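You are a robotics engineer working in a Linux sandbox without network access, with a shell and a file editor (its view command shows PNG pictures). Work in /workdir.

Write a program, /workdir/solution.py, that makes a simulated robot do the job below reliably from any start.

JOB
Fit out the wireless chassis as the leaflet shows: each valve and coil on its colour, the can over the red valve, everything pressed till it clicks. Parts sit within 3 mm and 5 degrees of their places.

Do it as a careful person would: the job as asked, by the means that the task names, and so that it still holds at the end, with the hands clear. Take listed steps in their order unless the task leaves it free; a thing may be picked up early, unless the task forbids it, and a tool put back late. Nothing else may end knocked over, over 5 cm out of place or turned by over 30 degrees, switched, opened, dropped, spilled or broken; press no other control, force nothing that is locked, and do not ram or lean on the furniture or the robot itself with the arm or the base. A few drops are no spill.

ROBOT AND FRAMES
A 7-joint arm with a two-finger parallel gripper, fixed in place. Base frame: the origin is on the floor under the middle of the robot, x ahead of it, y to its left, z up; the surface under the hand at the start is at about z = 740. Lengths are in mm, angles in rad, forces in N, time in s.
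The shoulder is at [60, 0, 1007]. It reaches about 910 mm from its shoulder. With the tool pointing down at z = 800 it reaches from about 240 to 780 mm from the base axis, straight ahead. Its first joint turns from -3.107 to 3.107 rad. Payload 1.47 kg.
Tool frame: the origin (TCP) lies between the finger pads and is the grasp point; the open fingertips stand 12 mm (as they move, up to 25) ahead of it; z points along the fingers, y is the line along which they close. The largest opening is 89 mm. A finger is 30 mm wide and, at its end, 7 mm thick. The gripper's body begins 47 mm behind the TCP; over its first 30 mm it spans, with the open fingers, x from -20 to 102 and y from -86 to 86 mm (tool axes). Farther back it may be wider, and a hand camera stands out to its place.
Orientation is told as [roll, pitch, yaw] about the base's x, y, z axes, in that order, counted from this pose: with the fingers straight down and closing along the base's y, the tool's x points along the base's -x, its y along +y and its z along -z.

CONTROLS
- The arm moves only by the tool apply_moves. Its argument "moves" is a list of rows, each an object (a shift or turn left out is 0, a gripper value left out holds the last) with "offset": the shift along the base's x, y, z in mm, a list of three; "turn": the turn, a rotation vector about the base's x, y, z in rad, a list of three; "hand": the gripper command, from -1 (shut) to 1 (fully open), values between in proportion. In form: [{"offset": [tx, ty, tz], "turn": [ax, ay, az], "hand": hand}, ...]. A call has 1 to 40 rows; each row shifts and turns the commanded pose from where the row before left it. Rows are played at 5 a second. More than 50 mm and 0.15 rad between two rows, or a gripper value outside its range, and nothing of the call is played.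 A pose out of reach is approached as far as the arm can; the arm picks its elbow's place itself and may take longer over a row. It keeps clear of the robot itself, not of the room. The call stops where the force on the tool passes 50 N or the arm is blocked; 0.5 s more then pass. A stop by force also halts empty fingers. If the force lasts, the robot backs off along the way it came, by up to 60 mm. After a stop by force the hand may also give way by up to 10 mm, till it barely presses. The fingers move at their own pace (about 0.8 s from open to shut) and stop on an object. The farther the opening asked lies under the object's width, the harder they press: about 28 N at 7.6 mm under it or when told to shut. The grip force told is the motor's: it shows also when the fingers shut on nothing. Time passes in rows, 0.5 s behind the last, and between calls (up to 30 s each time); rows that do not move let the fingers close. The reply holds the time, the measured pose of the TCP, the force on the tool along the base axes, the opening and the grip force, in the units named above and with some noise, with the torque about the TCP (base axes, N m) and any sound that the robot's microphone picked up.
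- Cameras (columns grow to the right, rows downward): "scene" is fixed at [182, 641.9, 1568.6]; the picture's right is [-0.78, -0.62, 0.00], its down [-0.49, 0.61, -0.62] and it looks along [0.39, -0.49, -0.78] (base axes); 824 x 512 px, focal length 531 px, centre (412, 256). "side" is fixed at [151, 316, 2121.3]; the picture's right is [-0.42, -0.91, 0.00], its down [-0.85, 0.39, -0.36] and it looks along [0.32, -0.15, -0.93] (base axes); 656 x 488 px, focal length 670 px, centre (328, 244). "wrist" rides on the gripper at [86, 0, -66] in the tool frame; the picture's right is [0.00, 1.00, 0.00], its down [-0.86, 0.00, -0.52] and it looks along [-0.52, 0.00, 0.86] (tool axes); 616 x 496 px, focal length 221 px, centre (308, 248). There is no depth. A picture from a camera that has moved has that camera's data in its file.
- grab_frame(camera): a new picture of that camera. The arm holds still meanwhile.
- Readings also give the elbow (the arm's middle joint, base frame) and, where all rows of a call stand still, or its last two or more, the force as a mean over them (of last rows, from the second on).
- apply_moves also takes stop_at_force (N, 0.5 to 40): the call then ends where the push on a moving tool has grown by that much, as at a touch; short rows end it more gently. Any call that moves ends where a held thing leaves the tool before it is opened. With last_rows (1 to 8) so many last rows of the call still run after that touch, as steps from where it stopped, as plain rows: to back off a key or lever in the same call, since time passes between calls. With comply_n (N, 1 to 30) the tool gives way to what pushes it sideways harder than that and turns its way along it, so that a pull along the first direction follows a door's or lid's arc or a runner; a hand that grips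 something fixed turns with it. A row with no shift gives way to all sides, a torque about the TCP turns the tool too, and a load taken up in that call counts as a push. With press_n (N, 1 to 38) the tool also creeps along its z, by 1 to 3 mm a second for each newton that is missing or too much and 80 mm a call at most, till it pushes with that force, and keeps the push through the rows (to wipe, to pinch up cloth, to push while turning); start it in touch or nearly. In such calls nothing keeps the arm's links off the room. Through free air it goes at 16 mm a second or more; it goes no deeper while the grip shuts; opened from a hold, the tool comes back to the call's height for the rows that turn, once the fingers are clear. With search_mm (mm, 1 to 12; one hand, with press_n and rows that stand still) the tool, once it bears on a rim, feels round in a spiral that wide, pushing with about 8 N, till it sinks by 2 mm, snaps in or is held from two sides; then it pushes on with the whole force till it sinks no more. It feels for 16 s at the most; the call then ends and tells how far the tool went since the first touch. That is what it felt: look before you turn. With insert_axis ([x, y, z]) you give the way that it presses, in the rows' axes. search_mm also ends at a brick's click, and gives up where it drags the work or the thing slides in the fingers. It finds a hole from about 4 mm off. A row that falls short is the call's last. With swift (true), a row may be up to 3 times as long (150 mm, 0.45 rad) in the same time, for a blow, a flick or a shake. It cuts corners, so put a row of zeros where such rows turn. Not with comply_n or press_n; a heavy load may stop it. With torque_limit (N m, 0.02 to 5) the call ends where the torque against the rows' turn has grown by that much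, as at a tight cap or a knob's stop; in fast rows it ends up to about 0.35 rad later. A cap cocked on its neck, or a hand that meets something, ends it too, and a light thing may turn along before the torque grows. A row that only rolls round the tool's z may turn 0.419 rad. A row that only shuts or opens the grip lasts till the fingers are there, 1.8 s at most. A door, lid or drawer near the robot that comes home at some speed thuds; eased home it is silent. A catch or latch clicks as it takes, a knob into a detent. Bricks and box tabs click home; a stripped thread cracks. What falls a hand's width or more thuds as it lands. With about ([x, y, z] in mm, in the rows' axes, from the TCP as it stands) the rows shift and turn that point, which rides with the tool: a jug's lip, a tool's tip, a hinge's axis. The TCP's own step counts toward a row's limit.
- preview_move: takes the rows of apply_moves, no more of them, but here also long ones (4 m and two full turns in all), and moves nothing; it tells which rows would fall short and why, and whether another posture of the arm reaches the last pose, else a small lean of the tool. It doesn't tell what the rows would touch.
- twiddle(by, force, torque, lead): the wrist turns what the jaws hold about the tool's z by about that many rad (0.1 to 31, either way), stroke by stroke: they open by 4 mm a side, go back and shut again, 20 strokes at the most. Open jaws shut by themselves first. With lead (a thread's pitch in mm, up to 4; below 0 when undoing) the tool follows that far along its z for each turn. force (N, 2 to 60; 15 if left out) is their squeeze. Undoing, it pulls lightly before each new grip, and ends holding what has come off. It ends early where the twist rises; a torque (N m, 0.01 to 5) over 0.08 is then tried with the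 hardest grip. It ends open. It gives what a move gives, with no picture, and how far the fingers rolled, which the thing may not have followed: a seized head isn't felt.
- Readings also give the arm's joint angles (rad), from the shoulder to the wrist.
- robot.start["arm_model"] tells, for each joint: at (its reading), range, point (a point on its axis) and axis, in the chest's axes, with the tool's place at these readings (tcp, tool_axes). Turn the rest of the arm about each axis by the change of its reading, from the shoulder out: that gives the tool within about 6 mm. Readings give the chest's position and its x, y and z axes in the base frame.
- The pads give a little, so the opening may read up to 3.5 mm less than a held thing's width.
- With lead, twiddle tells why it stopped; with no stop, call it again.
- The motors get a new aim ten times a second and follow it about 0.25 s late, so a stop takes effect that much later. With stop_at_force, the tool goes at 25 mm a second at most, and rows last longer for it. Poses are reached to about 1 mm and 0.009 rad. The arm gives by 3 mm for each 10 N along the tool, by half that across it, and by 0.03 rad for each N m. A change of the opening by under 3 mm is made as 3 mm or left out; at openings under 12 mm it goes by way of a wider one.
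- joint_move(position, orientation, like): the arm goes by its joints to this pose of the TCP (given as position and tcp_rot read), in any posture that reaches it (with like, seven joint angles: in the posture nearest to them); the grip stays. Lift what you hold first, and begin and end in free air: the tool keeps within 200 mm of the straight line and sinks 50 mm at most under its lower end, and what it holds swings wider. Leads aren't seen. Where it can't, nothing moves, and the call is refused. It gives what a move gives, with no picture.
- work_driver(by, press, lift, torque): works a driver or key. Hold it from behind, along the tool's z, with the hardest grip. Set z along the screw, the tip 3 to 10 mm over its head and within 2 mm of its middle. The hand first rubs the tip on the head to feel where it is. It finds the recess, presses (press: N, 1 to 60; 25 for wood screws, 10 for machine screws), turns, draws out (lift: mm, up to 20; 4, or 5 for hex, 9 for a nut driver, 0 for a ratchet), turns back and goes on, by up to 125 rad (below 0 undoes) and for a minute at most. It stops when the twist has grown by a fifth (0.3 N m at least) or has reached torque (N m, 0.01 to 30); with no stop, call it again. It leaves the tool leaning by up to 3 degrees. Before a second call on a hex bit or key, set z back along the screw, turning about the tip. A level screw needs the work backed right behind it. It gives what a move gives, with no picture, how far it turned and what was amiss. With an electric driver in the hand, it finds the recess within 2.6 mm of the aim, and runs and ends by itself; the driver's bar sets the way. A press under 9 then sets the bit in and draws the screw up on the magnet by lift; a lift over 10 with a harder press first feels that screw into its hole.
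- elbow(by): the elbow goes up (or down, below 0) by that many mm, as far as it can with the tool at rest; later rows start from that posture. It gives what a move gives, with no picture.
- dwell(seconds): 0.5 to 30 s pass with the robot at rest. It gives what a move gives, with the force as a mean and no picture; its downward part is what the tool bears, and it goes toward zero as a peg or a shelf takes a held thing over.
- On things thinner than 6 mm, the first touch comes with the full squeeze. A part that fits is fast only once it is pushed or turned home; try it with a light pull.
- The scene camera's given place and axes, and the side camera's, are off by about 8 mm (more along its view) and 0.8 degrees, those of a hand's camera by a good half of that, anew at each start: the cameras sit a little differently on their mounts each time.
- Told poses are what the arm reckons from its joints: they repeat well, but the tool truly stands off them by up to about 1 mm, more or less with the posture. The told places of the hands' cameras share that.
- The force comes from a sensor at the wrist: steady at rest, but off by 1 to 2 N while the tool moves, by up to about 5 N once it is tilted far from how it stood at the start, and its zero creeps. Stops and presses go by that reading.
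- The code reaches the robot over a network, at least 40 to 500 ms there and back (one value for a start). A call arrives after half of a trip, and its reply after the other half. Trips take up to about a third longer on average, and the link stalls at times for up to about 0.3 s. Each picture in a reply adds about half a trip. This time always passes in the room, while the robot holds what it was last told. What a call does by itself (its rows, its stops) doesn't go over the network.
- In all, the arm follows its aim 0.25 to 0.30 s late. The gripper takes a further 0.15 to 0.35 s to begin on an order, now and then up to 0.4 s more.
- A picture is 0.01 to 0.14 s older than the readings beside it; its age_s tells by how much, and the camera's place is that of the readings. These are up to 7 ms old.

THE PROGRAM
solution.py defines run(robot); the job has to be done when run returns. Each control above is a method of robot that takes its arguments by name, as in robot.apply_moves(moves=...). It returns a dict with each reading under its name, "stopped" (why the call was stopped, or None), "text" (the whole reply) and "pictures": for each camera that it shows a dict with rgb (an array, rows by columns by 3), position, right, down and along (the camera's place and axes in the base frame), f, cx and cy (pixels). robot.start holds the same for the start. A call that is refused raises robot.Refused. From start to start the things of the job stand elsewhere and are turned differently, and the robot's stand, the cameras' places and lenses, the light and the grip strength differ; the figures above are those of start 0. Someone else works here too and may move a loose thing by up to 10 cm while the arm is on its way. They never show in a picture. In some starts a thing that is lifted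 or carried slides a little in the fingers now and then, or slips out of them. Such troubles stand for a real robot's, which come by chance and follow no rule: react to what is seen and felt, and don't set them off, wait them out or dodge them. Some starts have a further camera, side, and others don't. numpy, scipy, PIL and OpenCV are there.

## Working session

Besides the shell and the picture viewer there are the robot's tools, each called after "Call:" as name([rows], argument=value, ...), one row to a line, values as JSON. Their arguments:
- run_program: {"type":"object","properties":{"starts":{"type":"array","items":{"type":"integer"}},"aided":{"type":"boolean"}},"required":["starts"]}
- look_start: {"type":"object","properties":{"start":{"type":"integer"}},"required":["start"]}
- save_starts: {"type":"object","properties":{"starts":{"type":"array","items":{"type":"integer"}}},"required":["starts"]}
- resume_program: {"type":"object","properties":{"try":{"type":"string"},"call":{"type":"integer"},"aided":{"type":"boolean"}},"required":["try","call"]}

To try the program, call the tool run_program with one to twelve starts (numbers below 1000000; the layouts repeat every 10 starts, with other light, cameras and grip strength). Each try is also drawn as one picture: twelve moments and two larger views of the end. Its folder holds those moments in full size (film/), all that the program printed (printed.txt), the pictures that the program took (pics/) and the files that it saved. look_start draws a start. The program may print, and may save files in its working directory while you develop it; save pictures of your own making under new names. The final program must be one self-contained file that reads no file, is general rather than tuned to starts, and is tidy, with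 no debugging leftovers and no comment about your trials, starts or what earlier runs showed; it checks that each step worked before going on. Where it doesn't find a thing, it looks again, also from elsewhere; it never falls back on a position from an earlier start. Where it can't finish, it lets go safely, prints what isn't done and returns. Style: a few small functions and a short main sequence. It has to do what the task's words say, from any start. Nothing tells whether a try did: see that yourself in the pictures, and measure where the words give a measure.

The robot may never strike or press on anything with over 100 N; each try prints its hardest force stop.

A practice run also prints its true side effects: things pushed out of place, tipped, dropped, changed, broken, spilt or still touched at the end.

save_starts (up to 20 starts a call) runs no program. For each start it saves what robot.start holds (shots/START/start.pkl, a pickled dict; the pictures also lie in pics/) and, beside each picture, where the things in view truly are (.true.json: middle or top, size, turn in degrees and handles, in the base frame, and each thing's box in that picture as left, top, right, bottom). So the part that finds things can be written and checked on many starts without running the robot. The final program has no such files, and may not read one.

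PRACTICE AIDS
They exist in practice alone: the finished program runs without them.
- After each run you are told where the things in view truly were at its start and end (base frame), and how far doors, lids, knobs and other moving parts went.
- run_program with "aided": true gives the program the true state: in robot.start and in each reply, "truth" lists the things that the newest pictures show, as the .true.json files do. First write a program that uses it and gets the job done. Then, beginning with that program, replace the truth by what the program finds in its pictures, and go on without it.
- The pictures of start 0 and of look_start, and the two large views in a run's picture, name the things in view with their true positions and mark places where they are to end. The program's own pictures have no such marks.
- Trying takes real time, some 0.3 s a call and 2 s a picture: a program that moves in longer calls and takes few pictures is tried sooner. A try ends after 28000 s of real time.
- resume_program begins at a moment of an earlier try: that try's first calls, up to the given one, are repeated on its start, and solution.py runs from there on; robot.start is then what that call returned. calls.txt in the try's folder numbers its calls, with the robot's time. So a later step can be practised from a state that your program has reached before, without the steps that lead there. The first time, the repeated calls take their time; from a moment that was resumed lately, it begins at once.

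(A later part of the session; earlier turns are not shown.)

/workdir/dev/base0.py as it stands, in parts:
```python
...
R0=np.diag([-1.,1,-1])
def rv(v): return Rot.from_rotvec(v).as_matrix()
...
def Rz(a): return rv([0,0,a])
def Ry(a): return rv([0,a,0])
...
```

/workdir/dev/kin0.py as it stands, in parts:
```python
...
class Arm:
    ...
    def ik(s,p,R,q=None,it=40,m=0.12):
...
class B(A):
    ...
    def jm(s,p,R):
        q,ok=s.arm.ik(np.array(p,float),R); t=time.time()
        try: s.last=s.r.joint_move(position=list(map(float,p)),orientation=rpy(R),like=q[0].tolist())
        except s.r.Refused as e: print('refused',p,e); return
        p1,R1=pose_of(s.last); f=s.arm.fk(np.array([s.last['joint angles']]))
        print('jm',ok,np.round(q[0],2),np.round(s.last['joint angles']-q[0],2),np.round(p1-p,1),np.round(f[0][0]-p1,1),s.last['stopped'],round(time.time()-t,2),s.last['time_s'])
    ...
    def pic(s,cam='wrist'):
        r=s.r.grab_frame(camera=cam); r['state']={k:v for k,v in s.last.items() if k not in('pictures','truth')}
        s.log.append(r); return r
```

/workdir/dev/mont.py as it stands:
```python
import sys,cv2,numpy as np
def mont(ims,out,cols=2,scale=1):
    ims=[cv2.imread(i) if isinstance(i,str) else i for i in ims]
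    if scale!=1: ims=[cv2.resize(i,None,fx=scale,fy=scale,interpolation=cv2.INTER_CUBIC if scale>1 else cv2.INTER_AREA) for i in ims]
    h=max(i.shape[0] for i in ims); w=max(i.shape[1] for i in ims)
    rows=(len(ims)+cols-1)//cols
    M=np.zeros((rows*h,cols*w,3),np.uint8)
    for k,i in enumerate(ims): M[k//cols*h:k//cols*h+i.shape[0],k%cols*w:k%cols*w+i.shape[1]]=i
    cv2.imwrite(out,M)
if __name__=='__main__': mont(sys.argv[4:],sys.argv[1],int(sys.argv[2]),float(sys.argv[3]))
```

Call:
run_program(starts=[7], aided=true)

```text
start 7: the program ran to its end; ended at 170 s after 96 calls; force stops 0; side effects: none; picture: runs/004_start7/film.png
truly, at the start (base frame, mm): wireless chassis middle [499.0, -14.0, 792.0], turned -3.0 degrees; red radio valve middle [474.0, -340.0, 755.0], turned 118.0 degrees; gold radio valve middle [709.0, -403.0, 755.0], turned -57.0 degrees; grey radio valve middle [750.0, -114.0, 755.0], turned -147.0 degrees; large glass valve middle [741.0, -279.0, 759.0], turned -84.0 degrees; slim glass valve middle [648.0, -162.0, 754.0], turned 180.0 degrees; green tuning coil middle [627.0, 421.0, 755.0], turned -165.0 degrees; orange tuning coil middle [785.0, 386.0, 755.0], turned 148.0 degrees; small control knob middle [390.0, 274.0, 750.0], turned -86.0 degrees; large control knob middle [620.0, 305.0, 750.0], turned -104.0 degrees; small control knob middle [484.0, 314.0, 750.0], turned -67.0 degrees; screening can middle [383.0, 193.0, 762.0], turned -73.0 degrees; valve rack middle [609.0, -291.0, 748.0], turned -101.0 degrees
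truly, at the end (base frame, mm): wireless chassis middle [499.0, -14.0, 792.0], turned -3.0 degrees; red radio valve middle [474.0, -340.0, 755.0], turned 118.0 degrees; gold radio valve middle [709.0, -403.0, 755.0], turned -57.0 degrees; grey radio valve middle [750.0, -114.0, 755.0], turned -147.0 degrees; large glass valve middle [741.0, -279.0, 759.0], turned -84.0 degrees; slim glass valve middle [648.0, -162.0, 754.0], turned 180.0 degrees; green tuning coil middle [627.0, 421.0, 755.0], turned -165.0 degrees; orange tuning coil middle [785.0, 386.0, 755.0], turned 148.0 degrees; small control knob middle [390.0, 274.0, 750.0], turned -86.0 degrees; large control knob middle [620.0, 305.0, 750.0], turned -104.0 degrees; small control knob middle [484.0, 314.0, 750.0], turned -67.0 degrees; screening can middle [383.0, 193.0, 762.0], turned -73.0 degrees; wireless leaflet middle [926.0, -50.0, 873.0], turned -86.0 degrees; valve rack middle [609.0, -291.0, 748.0], turned -101.0 degrees
06895769 849.20980317] it found no way there; nothing moved
refused [809.16787355 414.66120231 853.44375892] it found no way there; nothing moved
jm [ True] [ 0.8   0.06 -0.    2.35  0.    0.72  1.68] [-0.02 -0.    0.02 -0.   -0.    0.   -0.  ] [-0.2  0.2  0.5] [-0.1  0.2  0.4] None 1.75 107.1
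jm [ True] [ 0.58  0.06 -0.    2.36  0.    0.72 -1.68] [-0.07 -0.    0.07  0.   -0.   -0.    0.  ] [0.3 0.1 0.2] [-0.4  0.3  0.4] None 2.36 112.3
jm [False] [ 0.7  -0.18  0.    3.04  0.01 -0.26 -0.01] [ 0.09  0.   -0.04  0.03  0.13  0.   -0.09] [0.2 0.4 0.2] [-0.1  0.1  0.2] None 1.54 115.7
jm [ True] [ 0.57  0.7  -0.    1.4   0.    1.04  1.64] [ 0.01 -0.   -0.01  0.    0.    0.   -0.  ] [-0.2 -0.3  0.4] [-0.8  0.4 -0.7] None 1.66 119.2
jm [ True] [ 0.42  0.7  -0.    1.41  0.    1.04 -1.64] [-0. -0.  0.  0. -0. -0.  0.] [ 0.3  0.2 -0.2] [-0.  -0.4  0.6] None 2.47 124.4
jm [ True] [ 0.5   0.34 -0.    2.35 -0.   -0.05  0.01] [-0.01 -0.    0.01 -0.    0.02  0.   -0.02] [ 0.   0.1 -0.2] [ 0.2 -0.5  0.4] None 1.73 127.7
jm [ True] [ 0.73  0.35 -0.    1.96  0.    0.83  1.66] [ 0.02 -0.   -0.02 -0.    0.    0.   -0.  ] [-0.   0.2  0.1] [-0.7  0.4  0.5] None 1.71 131.1
jm [ True] [ 0.55  0.34 -0.    1.97  0.    0.83 -1.66] [-0.03 -0.    0.03  0.   -0.01 -0.    0.01] [-0.3 -0.3 -0. ] [-0.4  0.3 -0.1] None 2.41 136.3
jm [ True] [ 0.64  0.09 -0.    2.74  0.01 -0.2  -0.01] [-0.08  0.    0.11 -0.    0.1   0.   -0.08] [0.1 0.  0.3] [-0.2  0.1 -0.2] None 1.73 139.8
jm [ True] [ 0.66 -0.12 -0.    2.53  0.    0.74  1.7 ] [ 0.04 -0.   -0.04  0.   -0.01 -0.    0.01] [-0.5  0.2  0.3] [-0.1  0.2  0. ] None 1.78 143.3
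jm [ True] [ 0.41 -0.13 -0.    2.53  0.    0.74 -1.7 ] [ 0.01  0.   -0.01  0.    0.    0.   -0.  ] [-0.5  0.1  0.2] [-0.1 -0.3 -0.6] None 2.7 148.6
jm [False] [ 0.54 -1.15 -0.    3.04 -0.01  0.38  0.01] [-0.2   0.7  -0.2   0.13 -1.11 -0.49  0.73] [ 0.2 -0.3  0.2] [-0.2  0.5  0.3] None 1.84 152.9
jm [ True] [-0.42  0.61 -0.    1.48  0.    1.05  1.64] [-0.01 -0.    0.02  0.   -0.01  0.    0.01] [ 0.3 -0.5  0.1] [-0.7 -0.  -0.1] None 1.58 156.3
jm [ True] [-0.55  0.61 -0.    1.49  0.    1.05 -1.64] [-0.02 -0.    0.02 -0.   -0.01 -0.    0.  ] [0.5 0.  0.5] [0.3 0.4 0.9] None 2.56 161.5
jm [ True] [-0.49  0.23 -0.    2.44 -0.01 -0.02  0.01] [ 0.01  0.   -0.   -0.    0.02 -0.   -0.01] [ 0.2  0.2 -0.4] [-0.2 -0.4 -0.4] None 1.62 164.9
jm [ True] [-0.1   0.2   0.    1.59  0.12  1.19  2.5 ] [ 0.07  0.   -0.08  0.    0.02  0.   -0.01] [-0.   0.3 -0.6] [-0.4  0.1 -0.3] None 2.28 169.3
```

```bash
cd /workdir; cat runs/*_start7/printed.txt | cut -c1-200
```

```text
jm [ True] [-0.58  0.06 -0.    1.77 -0.    1.11  0.  ] [-0.13  0.    0.13 -0.   -0.    0.    0.  ] [ 0.1 -0.1  0.1] [-0.2 -0.2  0.9] None 2.31 4.0
jm [ True] [ 0.   -0.28 -0.    2.12 -0.    1.09  0.  ] [-0.01 -0.    0.01  0.    0.   -0.   -0.  ] [-0.3  0.4  0.1] [-0.3 -0.4 -0.6] None 1.14 6.1
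jm [ True] [ 0.61  0.1  -0.    1.72 -0.    1.12  0.  ] [-0.16  0.    0.17 -0.   -0.02  0.    0.01] [ 0.9 -0.9 -0.3] [-0.  -0.   0.7] None 1.53 9.2
jm [ True] [-0.04 -0.41 -0.    2.62  0.01  0.73 -0.05] [ 0.01  0.   -0.01 -0.    0.   -0.    0.  ] [0.8 1.  0.1] [-0.1  0.1  0.3] None 1.69 12.5
jm [ True] [ 0.2  -0.02  0.    2.18 -0.23  1.03  1.89] [-0.07  0.    0.07 -0.    0.    0.   -0.  ] [ 0.1 -0.3 -0.2] [-0.2  0.2 -0.2] None 2.25 17.0
jm [ True] [ 0.05  0.27 -0.    1.79 -0.07  1.27  2.82] [ 0.04  0.   -0.04  0.    0.01 -0.   -0.01] [ 0.4 -0.7 -0.2] [-0.5  0.9 -0.3] None 1.29 19.7
jm [ True] [-0.26 -0.   -0.    2.16  0.22  1.05 -1.95] [-0.06 -0.    0.06  0.   -0.   -0.    0.  ] [-0.5  0.1 -0.5] [ 0.   0.6 -0.3] None 3.5 26.6
jm [ True] [-0.03  0.08 -0.    1.99 -0.01  1.27 -0.03] [-0.12 -0.    0.13  0.   -0.01 -0.    0.01] [-0.4  0.3  0. ] [0.6 0.1 0.7] None 1.6 30.3
refused [373.50098485 -13.28324238 879.98673179] it found no way there; nothing moved
jm [ True] [-0.12 -0.05 -0.    2.18  0.23  1.05  1.33] [-0.06 -0.    0.06  0.    0.    0.   -0.  ] [-0.2 -0.1 -0.1] [-0.1 -0.2  0. ] None 2.03 34.2
jm [ True] [ 0.06 -0.06  0.    2.2  -0.23  1.03 -1.39] [-0.08 -0.    0.08  0.    0.   -0.01 -0.01] [-0.1  0.3  0. ] [0.  0.4 0.1] None 2.21 38.7
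time_s: 38.7
position: [498.2, -13.4, 940.5]
tcp_rot: [0.003, -0.201, -1.569]
wrist_force: [-0.3, 0.3, -0.1]
moment: [-0.05, -0.04, 0.0]
grip_width: 88.8
finger_force: 0.1
joint angles: [-0.024, -0.068, 0.084, 2.204, -0.229, 1.025, -1.393]
elbow: [92.0, 4.0, 1303.0]
chest position: [-0.1, -0.1, 1007.1]
chest axes: [[1.0, 0.0, 0.0], [0.0, 1.0, 0.0], [0.0, 0.0, 1.0]]
jm [ True] [-0.6   0.36 -0.    1.92  0.    0.85  1.66] [ 0. -0.  0. -0. -0.  0.  0.] [ 0.1 -0.1  0.4] [-0.6  0.2 -0. ] None 2.44 43.6
jm [ True] [-0.78  0.36 -0.    1.93  0.    0.85 -1.66] [-0. -0.  0.  0. -0. -0. -0.] [ 0.5 -0.2 -0. ] [0.  0.3 0.1] None 2.98 48.9
jm [ True] [-0.68  0.09 -0.    2.72  0.02 -0.17 -0.01] [-0.01 -0.    0.03  0.    0.08 -0.   -0.07] [-0.4  0.  -0.1] [-0.3 -0.1  0.1] None 1.68 52.3
refused [ 734.46434475 -363.34140153  849.20980317] it found no way there; nothing moved
refused [ 683.53565525 -442.65859847  849.20980317] it found no way there; nothing moved
refused [ 745.92015755 -409.51556569  853.44375892] it found no way there; nothing moved
jm [ True] [-0.1   1.   -0.    0.86  0.    1.28  1.64] [ 0.01  0.   -0.01 -0.    0.01 -0.    0.  ] [ 0.2  0.1 -0.5] [-0.  -0.6  0.3] None 1.76 58.5
jm [ True] [-0.23  0.99 -0.    0.88  0.    1.27 -1.64] [-0.03 -0.    0.06  0.   -0.05 -0.    0.02] [-0.4 -0.3 -0.6] [ 0.3  1.2 -0.2] None 2.63 63.9
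jm [ True] [-0.16  1.1   0.    0.7   0.04  1.25  2.74] [-0.    0.   -0.   -0.    0.    0.   -0.01] [-0.4  0.1 -0.6] [-0.3 -0.7 -0.1] None 3.12 70.3
refused [ 759.5242395  -235.66306613  853.20980317] it found no way there; nothing moved
refused [ 722.4757605  -322.33693387  853.20980317] it found no way there; nothing moved
refused [ 778.48952573 -279.29341109  857.44375892] it found no way there; nothing moved
jm [ True] [-0.19  0.6  -0.    1.56  0.    0.99  1.65] [ 0. -0. -0.  0. -0.  0. -0.] [-0.3 -0.  -0. ] [0.2 0.2 0.3] None 1.47 75.7
jm [ True] [-0.35  0.59 -0.    1.57  0.    0.98 -1.65] [-0.01 -0.    0.01  0.   -0.   -0.   -0.  ] [-0.3 -0.5  0.2] [ 0.2  0.1 -0.4] None 2.51 80.8
jm [ True] [-0.26  0.27 -0.    2.45 -0.01 -0.08  0.01] [-0.01 -0.    0.02  0.    0.05 -0.   -0.05] [-0.5  0.  -0.3] [0.1 0.4 0.5] None 1.66 84.2
jm [ True] [ 0.7   1.06 -0.    0.75  0.    1.33  1.64] [ 0.02 -0.   -0.04  0.    0.03 -0.   -0.01] [ 0.4 -0.6  0.9] [-0.3 -0.2 -0.8] None 2.24 88.6
jm [ True] [ 0.57  1.05 -0.    0.78  0.    1.32 -1.64] [-0.01  0.    0.03 -0.   -0.02  0.    0.01] [-0.   0.1 -0. ] [-0.5 -0.1 -0.5] None 3.04 94.6
jm [ True] [0.65 1.22 0.   0.48 0.04 1.35 2.74] [ 0.04 -0.02 -0.15  0.03  0.14 -0.01 -0.03] [ 0.2 -0.8 -0.5] [-0.  -0.1  0.8] None 3.05 101.1
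refused [763.48198482 427.93104231 849.20980317] it found no way there; nothing moved
refused [806.51801518 344.06895769 849.20980317] it found no way there; nothing moved
refused [809.16787355 414.66120231 853.44375892] it found no way there; nothing moved
jm [ True] [ 0.8   0.06 -0.    2.35  0.    0.72  1.68] [-0.02 -0.    0.02 -0.   -0.    0.   -0.  ] [-0.2  0.2  0.5] [-0.1  0.2  0.4] None 1.75 107.1
jm [ True] [ 0.58  0.06 -0.    2.36  0.    0.72 -1.68] [-0.07 -0.    0.07  0.   -0.   -0.    0.  ] [0.3 0.1 0.2] [-0.4  0.3  0.4] None 2.36 112.3
jm [False] [ 0.7  -0.18  0.    3.04  0.01 -0.26 -0.01] [ 0.09  0.   -0.04  0.03  0.13  0.   -0.09] [0.2 0.4 0.2] [-0.1  0.1  0.2] None 1.54 115.7
jm [ True] [ 0.57  0.7  -0.    1.4   0.    1.04  1.64] [ 0.01 -0.   -0.01  0.    0.    0.   -0.  ] [-0.2 -0.3  0.4] [-0.8  0.4 -0.7] None 1.66 119.2
jm [ True] [ 0.42  0.7  -0.    1.41  0.    1.04 -1.64] [-0. -0.  0.  0. -0. -0.  0.] [ 0.3  0.2 -0.2] [-0.  -0.4  0.6] None 2.47 124.4
jm [ True] [ 0.5   0.34 -0.    2.35 -0.   -0.05  0.01] [-0.01 -0.    0.01 -0.    0.02  0.   -0.02] [ 0.   0.1 -0.2] [ 0.2 -0.5  0.4] None 1.73 127.7
jm [ True] [ 0.73  0.35 -0.    1.96  0.    0.83  1.66] [ 0.02 -0.   -0.02 -0.    0.    0.   -0.  ] [-0.   0.2  0.1] [-0.7  0.4  0.5] None 1.71 131.1
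jm [ True] [ 0.55  0.34 -0.    1.97  0.    0.83 -1.66] [-0.03 -0.    0.03  0.   -0.01 -0.    0.01] [-0.3 -0.3 -0. ] [-0.4  0.3 -0.1] None 2.41 136.3
jm [ True] [ 0.64  0.09 -0.    2.74  0.01 -0.2  -0.01] [-0.08  0.    0.11 -0.    0.1   0.   -0.08] [0.1 0.  0.3] [-0.2  0.1 -0.2] None 1.73 139.8
jm [ True] [ 0.66 -0.12 -0.    2.53  0.    0.74  1.7 ] [ 0.04 -0.   -0.04  0.   -0.01 -0.    0.01] [-0.5  0.2  0.3] [-0.1  0.2  0. ] None 1.78 143.3
jm [ True] [ 0.41 -0.13 -0.    2.53  0.    0.74 -1.7 ] [ 0.01  0.   -0.01  0.    0.    0.   -0.  ] [-0.5  0.1  0.2] [-0.1 -0.3 -0.6] None 2.7 148.6
jm [False] [ 0.54 -1.15 -0.    3.04 -0.01  0.38  0.01] [-0.2   0.7  -0.2   0.13 -1.11 -0.49  0.73] [ 0.2 -0.3  0.2] [-0.2  0.5  0.3] None 1.84 152.9
jm [ True] [-0.42  0.61 -0.    1.48  0.    1.05  1.64] [-0.01 -0.    0.02  0.   -0.01  0.    0.01] [ 0.3 -0.5  0.1] [-0.7 -0.  -0.1] None 1.58 156.3
jm [ True] [-0.55  0.61 -0.    1.49  0.    1.05 -1.64] [-0.02 -0.    0.02 -0.   -0.01 -0.    0.  ] [0.5 0.  0.5] [0.3 0.4 0.9] None 2.56 161.5
jm [ True] [-0.49  0.23 -0.    2.44 -0.01 -0.02  0.01] [ 0.01  0.   -0.   -0.    0.02 -0.   -0.01] [ 0.2  0.2 -0.4] [-0.2 -0.4 -0.4] None 1.62 164.9
jm [ True] [-0.1   0.2   0.    1.59  0.12  1.19  2.5 ] [ 0.07  0.   -0.08  0.    0.02  0.   -0.01] [-0.   0.3 -0.6] [-0.4  0.1 -0.3] None 2.28 169.3
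```

```bash
cd /workdir; cat > dev/util.py <<'EOF'
import pickle,numpy as np,cv2,sys,glob,json
sys.path.insert(0,'/workdir/dev')
from mont import mont
from scipy.spatial.transform import Rotation as Rot
def camR(w): return np.array([w['right'],w['down'],w['along']]).T
def proj(w,P):
    c=(np.asarray(P,float)-w['position'])@camR(w)
    return c[...,:2]/c[...,2:]*w['f']+[w['cx'],w['cy']]
def crop(w,P,r=80):
    u,v=proj(w,P).round().astype(int)
    im=cv2.copyMakeBorder(w['rgb'][...,::-1].copy(),400,400,400,400,cv2.BORDER_CONSTANT)
    return im[v+400-r:v+400+r,u+400-r:u+400+r]
EOF
python3 - <<'EOF'
import sys; sys.path.insert(0,'/workdir/dev')
from util import *
L=pickle.load(open('runs/004_start7/log.pkl','rb'))
T=[t for t in pickle.load(open('runs/004_start7/log.pkl','rb'))[1]['truth']]
names=json.load(open('shots/7/pics/000_scene.true.json'))['things']
ims=[];k=11
for t in names[1:]:
    for j in range(3):
        w=L[k]['pictures']['wrist']; k+=1
        c=crop(w,t['centre'],70)
        if c.shape[:2]==(140,140) and np.linalg.norm(w['position']-t['centre'])<200: ims.append(c)
mont(ims,'v/a.png',6,2)
mont([L[i]['pictures']['wrist']['rgb'][...,::-1] for i in (0,1,2,3)],'v/b.png',2,1)
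EOF
```

```text
(no output)
```

View /workdir/v/a.png

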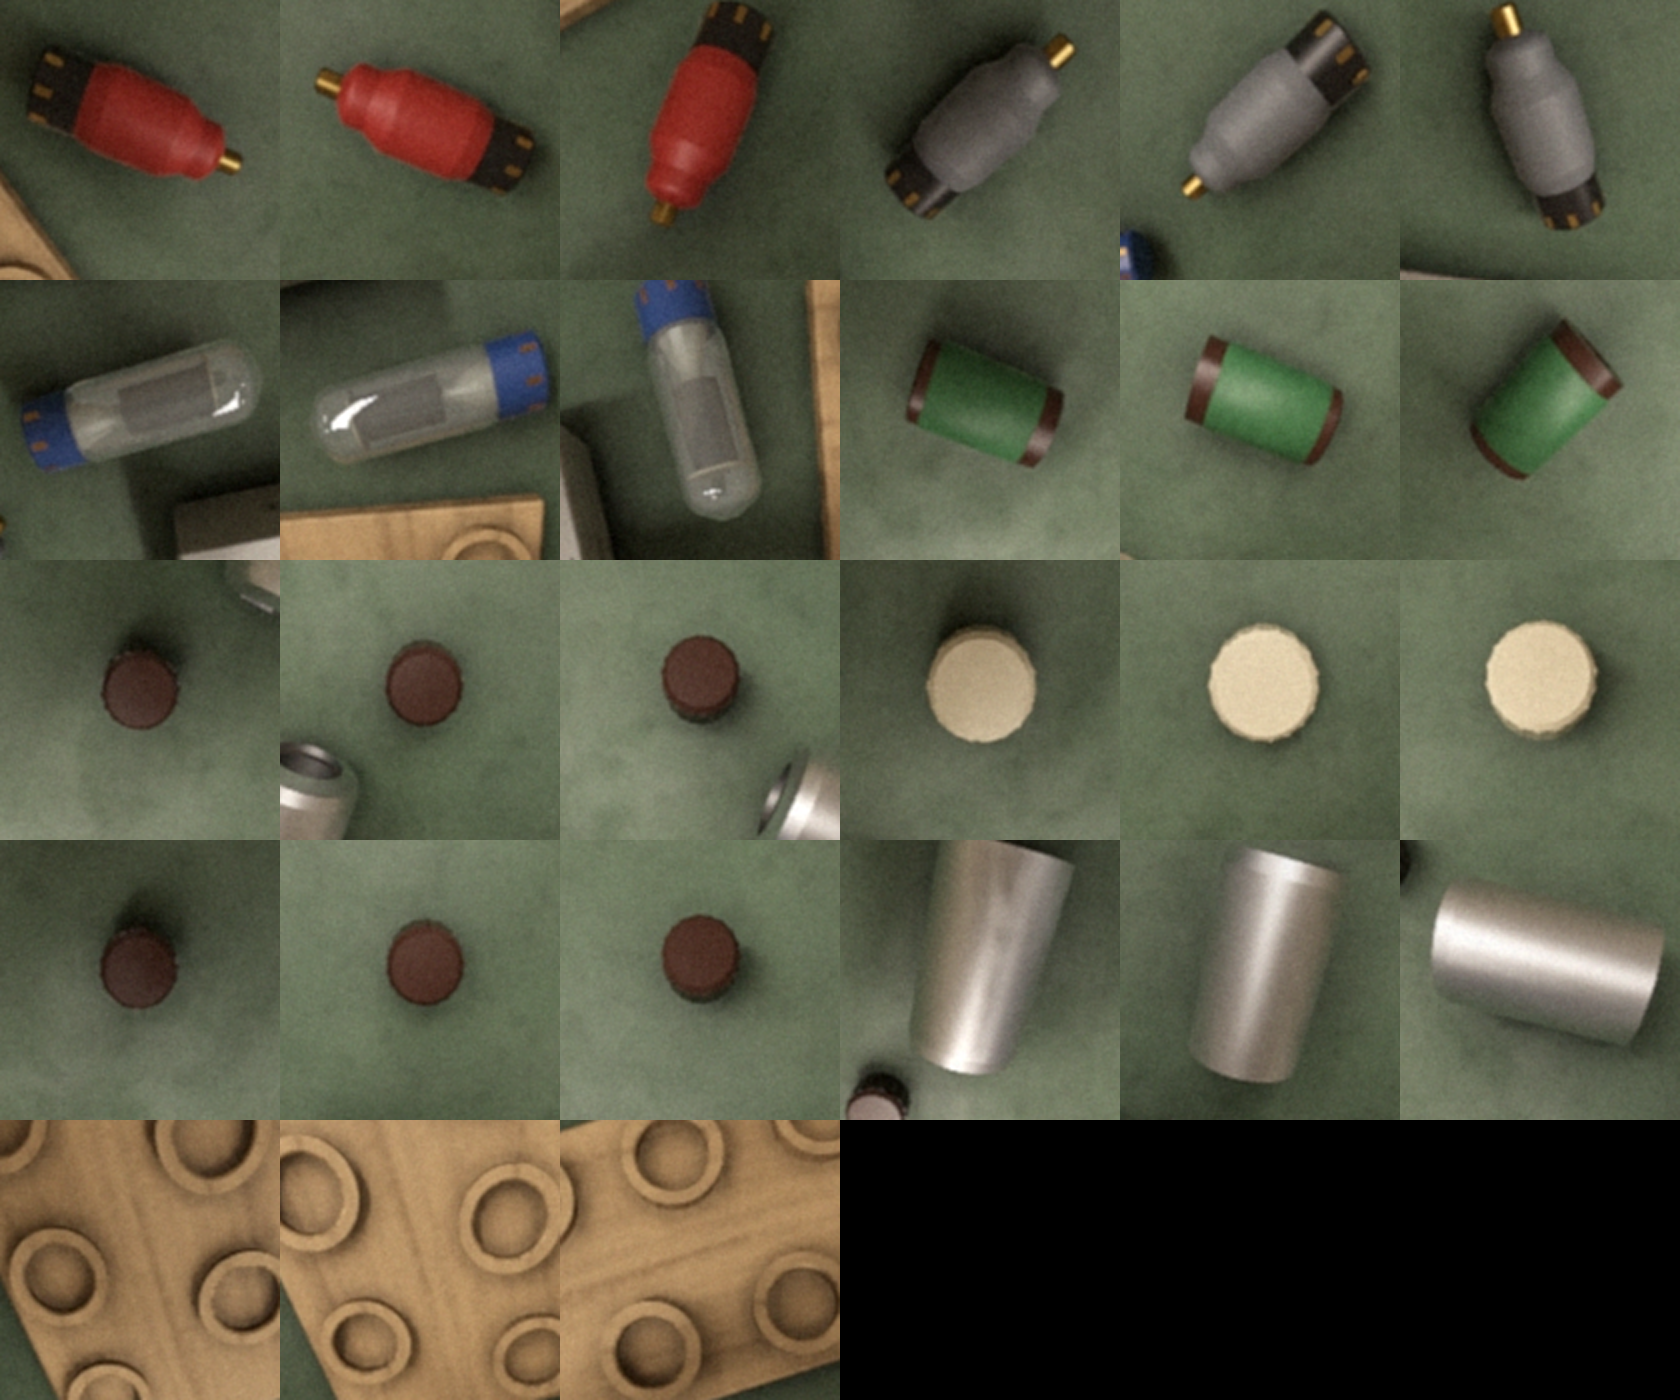

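View /workdir/v/b.png

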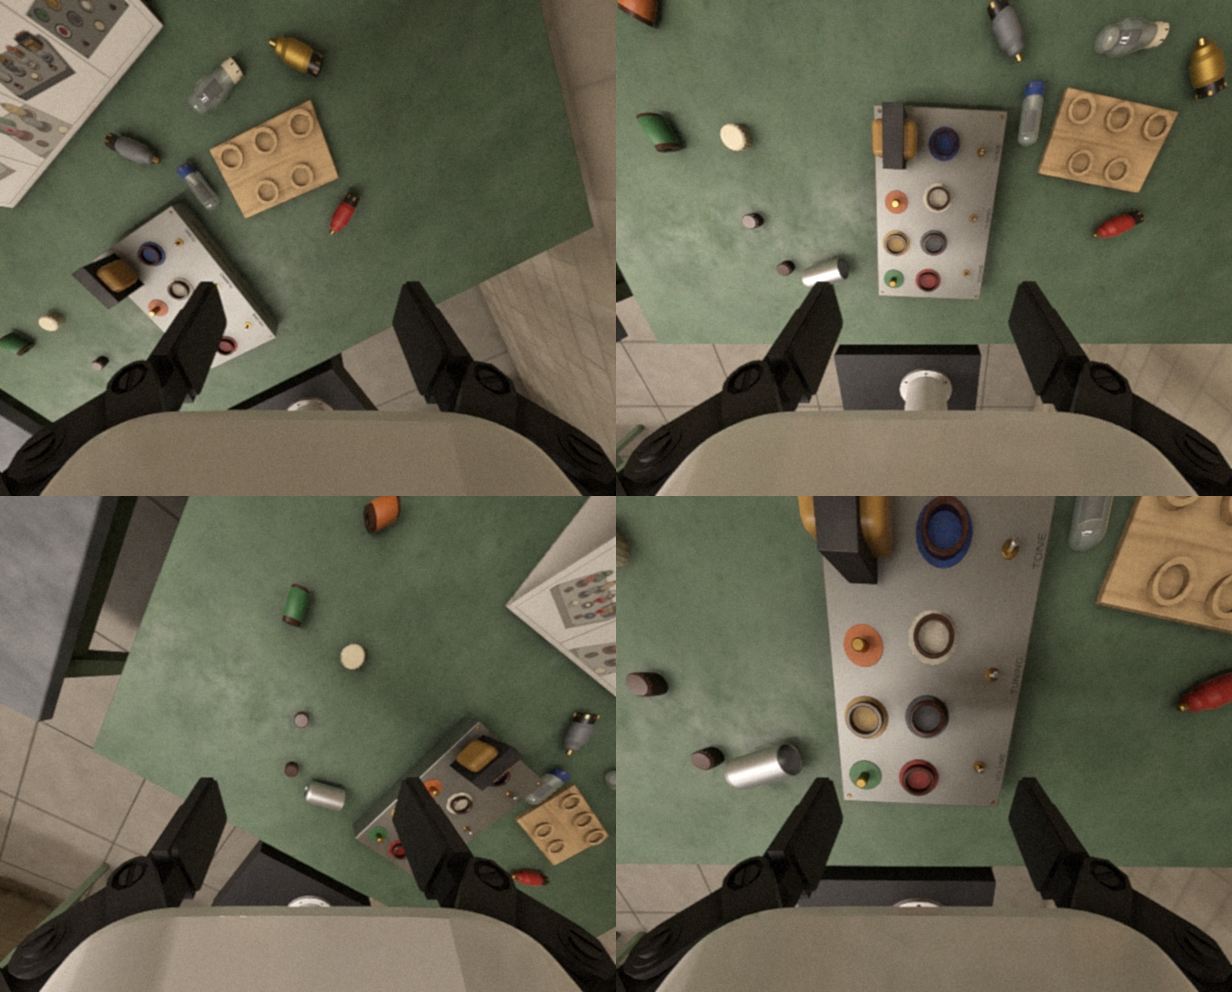

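```bash
cd /workdir; cat > dev/cal0.py <<'EOF'
import sys; sys.path.insert(0,'/workdir/dev')
from util import *
from base0 import pose_of,rv
from scipy.optimize import least_squares
# offline hand-eye calibration by matching table/chassis texture between views
L=pickle.load(open('runs/004_start7/log.pkl','rb'))
W=[L[i]['pictures']['wrist'] for i in (3,4,5,6,7,9,10)]
def ortho(w,x,z,s=2.,half=(175,115)):
    u,v=np.meshgrid(np.arange(-half[0],half[0],1/s),-np.arange(-half[1],half[1],1/s))
    P=np.stack([u,v,0*u],-1)@rv([0,0,x[8]]).T+[x[6],x[7],z]
    R=camR(w); w2=dict(w,position=w['position']+R@x[:3]); R=R@rv(x[3:6]); w2['right'],w2['down'],w2['along']=R.T
    m=proj(w2,P).astype(np.float32)
    return cv2.remap(w['rgb'],m[...,0],m[...,1],cv2.INTER_CUBIC),m,P
x=np.array([0,0,0,0,0,0,499,-14,np.radians(-3)])
def feat(im):
    f=np.log(im.astype(np.float32)+10); return f
for sig in (4,2,1,0.7):
    def res(y):
        xx=np.r_[y[:6],x[6:]]; O=[];M=[]
        for w in W:
            o,m,P=ortho(dict(w,rgb=feat(w['rgb'])),xx,y[6],1.)
            O.append(cv2.GaussianBlur(o,(0,0),sig)-cv2.GaussianBlur(o,(0,0),sig*3))
        O=np.array(O); return ((O-O.mean(0))*MM[...,None])[:,::2,::2].ravel()
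    MM=[]
    for w in W:
        m=ortho(w,x,780,1.)[1]; MM.append((m[...,1]<280)&(m[...,1]>5)&(m[...,0]>5)&(m[...,0]<610))
    MM=np.array(MM).all(0)[None].repeat(len(W),0); MM[:,:110,240:]=0; MM[:,:22]=0; MM[:,-22:]=0
    y=np.r_[x[:6],780 if sig==4 else y[6]]
    for it in range(6):
        r=res(y); st=[.3,.3,.3,.002,.002,.002,.3]
        J=np.array([(res(y+np.eye(7)[k]*st[k])-res(y-np.eye(7)[k]*st[k]))/2/st[k] for k in range(7)]).T
        w=1/(1+(r/0.03)**2); y=y-np.linalg.solve(J.T@(J*w[:,None]),J.T@(r*w))
    x[:6]=y[:6]; print(sig,y.round(4),MM.mean())
np.save('dev/x7.npy',x)
O=np.array([ortho(w,x,y[6],4.)[0] for w in W]); o=np.median(O,0).astype(np.uint8)[...,::-1].copy()
for k in range(-160,161,20): cv2.line(o,(int((k+175)*4),0),(int((k+175)*4),12),(255,255,255)); cv2.putText(o,str(k),(int((k+175)*4)-12,26),0,.4,(255,255,255))
for k in range(-100,101,20): cv2.line(o,(0,int((115-k)*4)),(12,int((115-k)*4)),(255,255,255)); cv2.putText(o,str(k),(14,int((115-k)*4)+4),0,.4,(255,255,255))
cv2.imwrite('v/a.png',o)
EOF
python3 dev/cal0.py
```

```text
4 [-8.208000e-01  1.387490e+01 -1.430790e+01  1.120000e-02  7.000000e-04
 -4.100000e-03  7.909682e+02] 0.47262111801242235
2 [-5.516000e-01  1.355920e+01 -1.526850e+01  8.700000e-03  3.000000e-04
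 -6.000000e-03  7.902193e+02] 0.5086086956521739
1 [-4.062000e-01  1.329690e+01 -1.564970e+01  7.200000e-03  1.000000e-04
 -7.200000e-03  7.897809e+02] 0.510335403726708
0.7 [-3.522000e-01  1.285930e+01 -1.572420e+01  5.400000e-03  2.000000e-04
 -8.000000e-03  7.893741e+02] 0.5110683229813665
```

View /workdir/v/a.png

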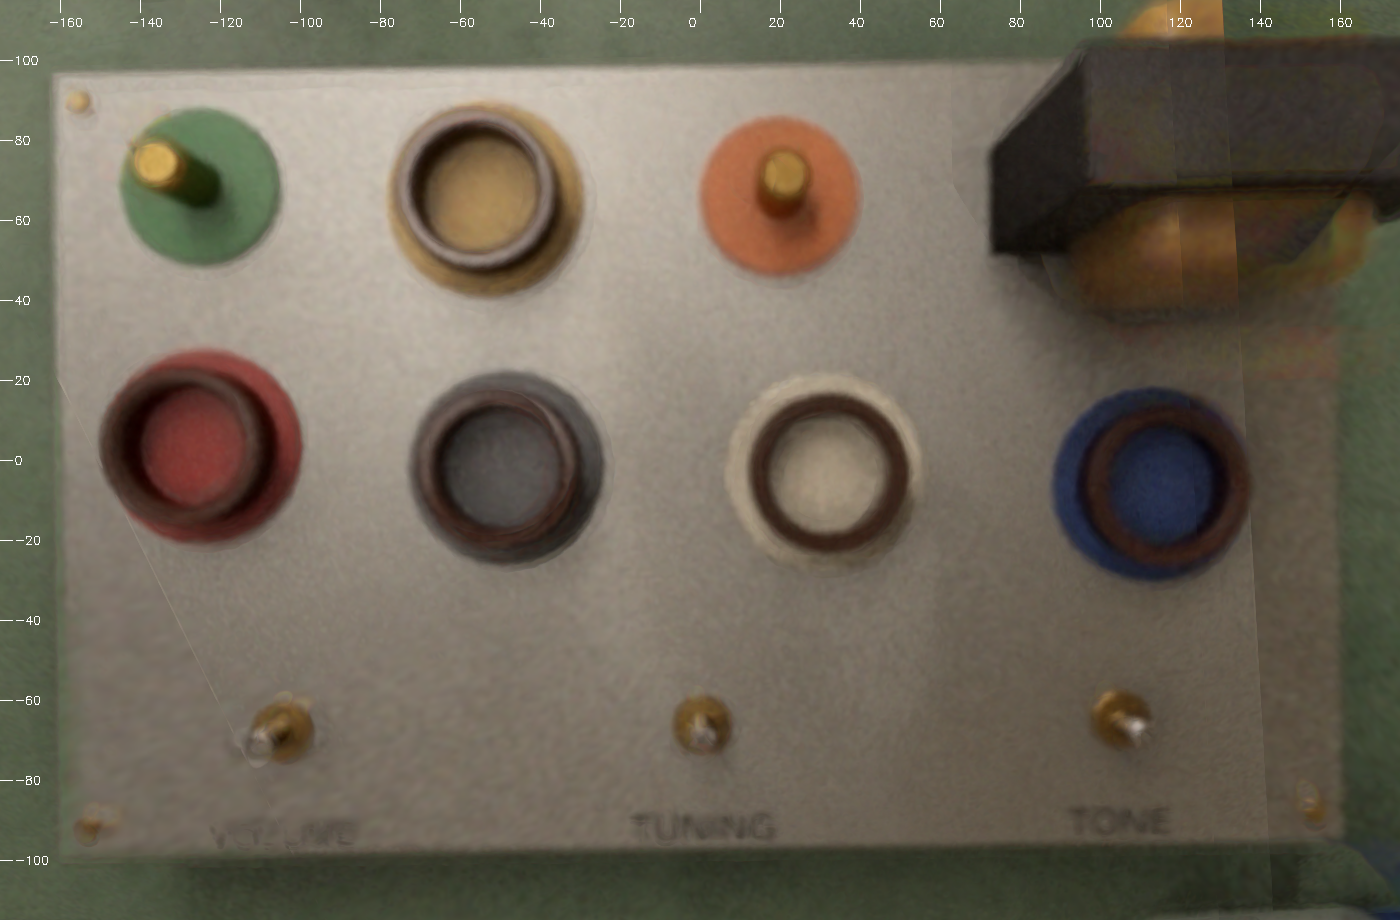

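```bash
cd /workdir; cat dev/base0.py dev/kin0.py > solution.py; cat >> solution.py <<'EOF'
def run(robot):
    import io,contextlib
    a=B(robot)
    T={t['name']:t for t in robot.start['truth']}
    c=np.array(T['wireless chassis']['centre']); c[2]=780
    pi=np.pi
    def vp(target,dist,yaw,off):
        R=Rz(yaw)@Ry(off)@R0
        return np.array(target)-dist*(R@a.cR@rv([0.3,0,0])@[0,0,1])-R@a.cp,R
    def shot(tag,p,R):
        a.jm(p,R); a.pic()['tag']=tag
    with contextlib.redirect_stdout(io.StringIO()) as f:
        for r,az in ((430,-0.75),(680,-0.5),(680,0.05),(680,0.6),(430,0.8),(430,0)):
            shot('survey',*vp([60+r*np.cos(az),r*np.sin(az),740],400,pi+az,0.3))
        az=np.arctan2(c[1],c[0]-60)
        for yaw,off,d in ((pi,0.2,260),(pi/2,0.65,260),(0.4,0.2,260),(-pi/2,0.65,260),(-pi/2,-0.15,250),(pi/2,-0.15,250)):
            shot('cal',*vp(c,d,az+yaw,off))
        seen=[]
        for t in sum([r['truth'] for r in a.log],[]):
            if 'chassis' in t['name'] or 'leaf' in t['name'] or 'loud' in t['name'] or 'rack' in t['name']: continue
            p=np.array(t['centre']); az=np.arctan2(p[1],p[0]-60)
            if any(np.linalg.norm(p-s)<5 for s in seen): continue
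            seen.append(p); n=0
            for opts in (((pi/2,-0.15),(pi-0.6,0.3),(pi-0.6,0.7),(pi-0.4,0.9)),((-pi/2,-0.15),(0.5,-0.2),(0.5,-0.4),(pi+0.4,0.9))):
                for yaw,off in opts:
                    P,R=vp(p,200,az+yaw,off)
                    if a.arm.ik(P,R,m=0.2)[1][0] and P[0]<770:
                        shot(t['name'],P,R); a.log[-1]['at']=p; break
    print([l for l in f.getvalue().split('\n') if 'refused' in l or 'False' in l])
    pickle.dump(a.log,open('log.pkl','wb'))
EOF
```

```text
(no output)
```

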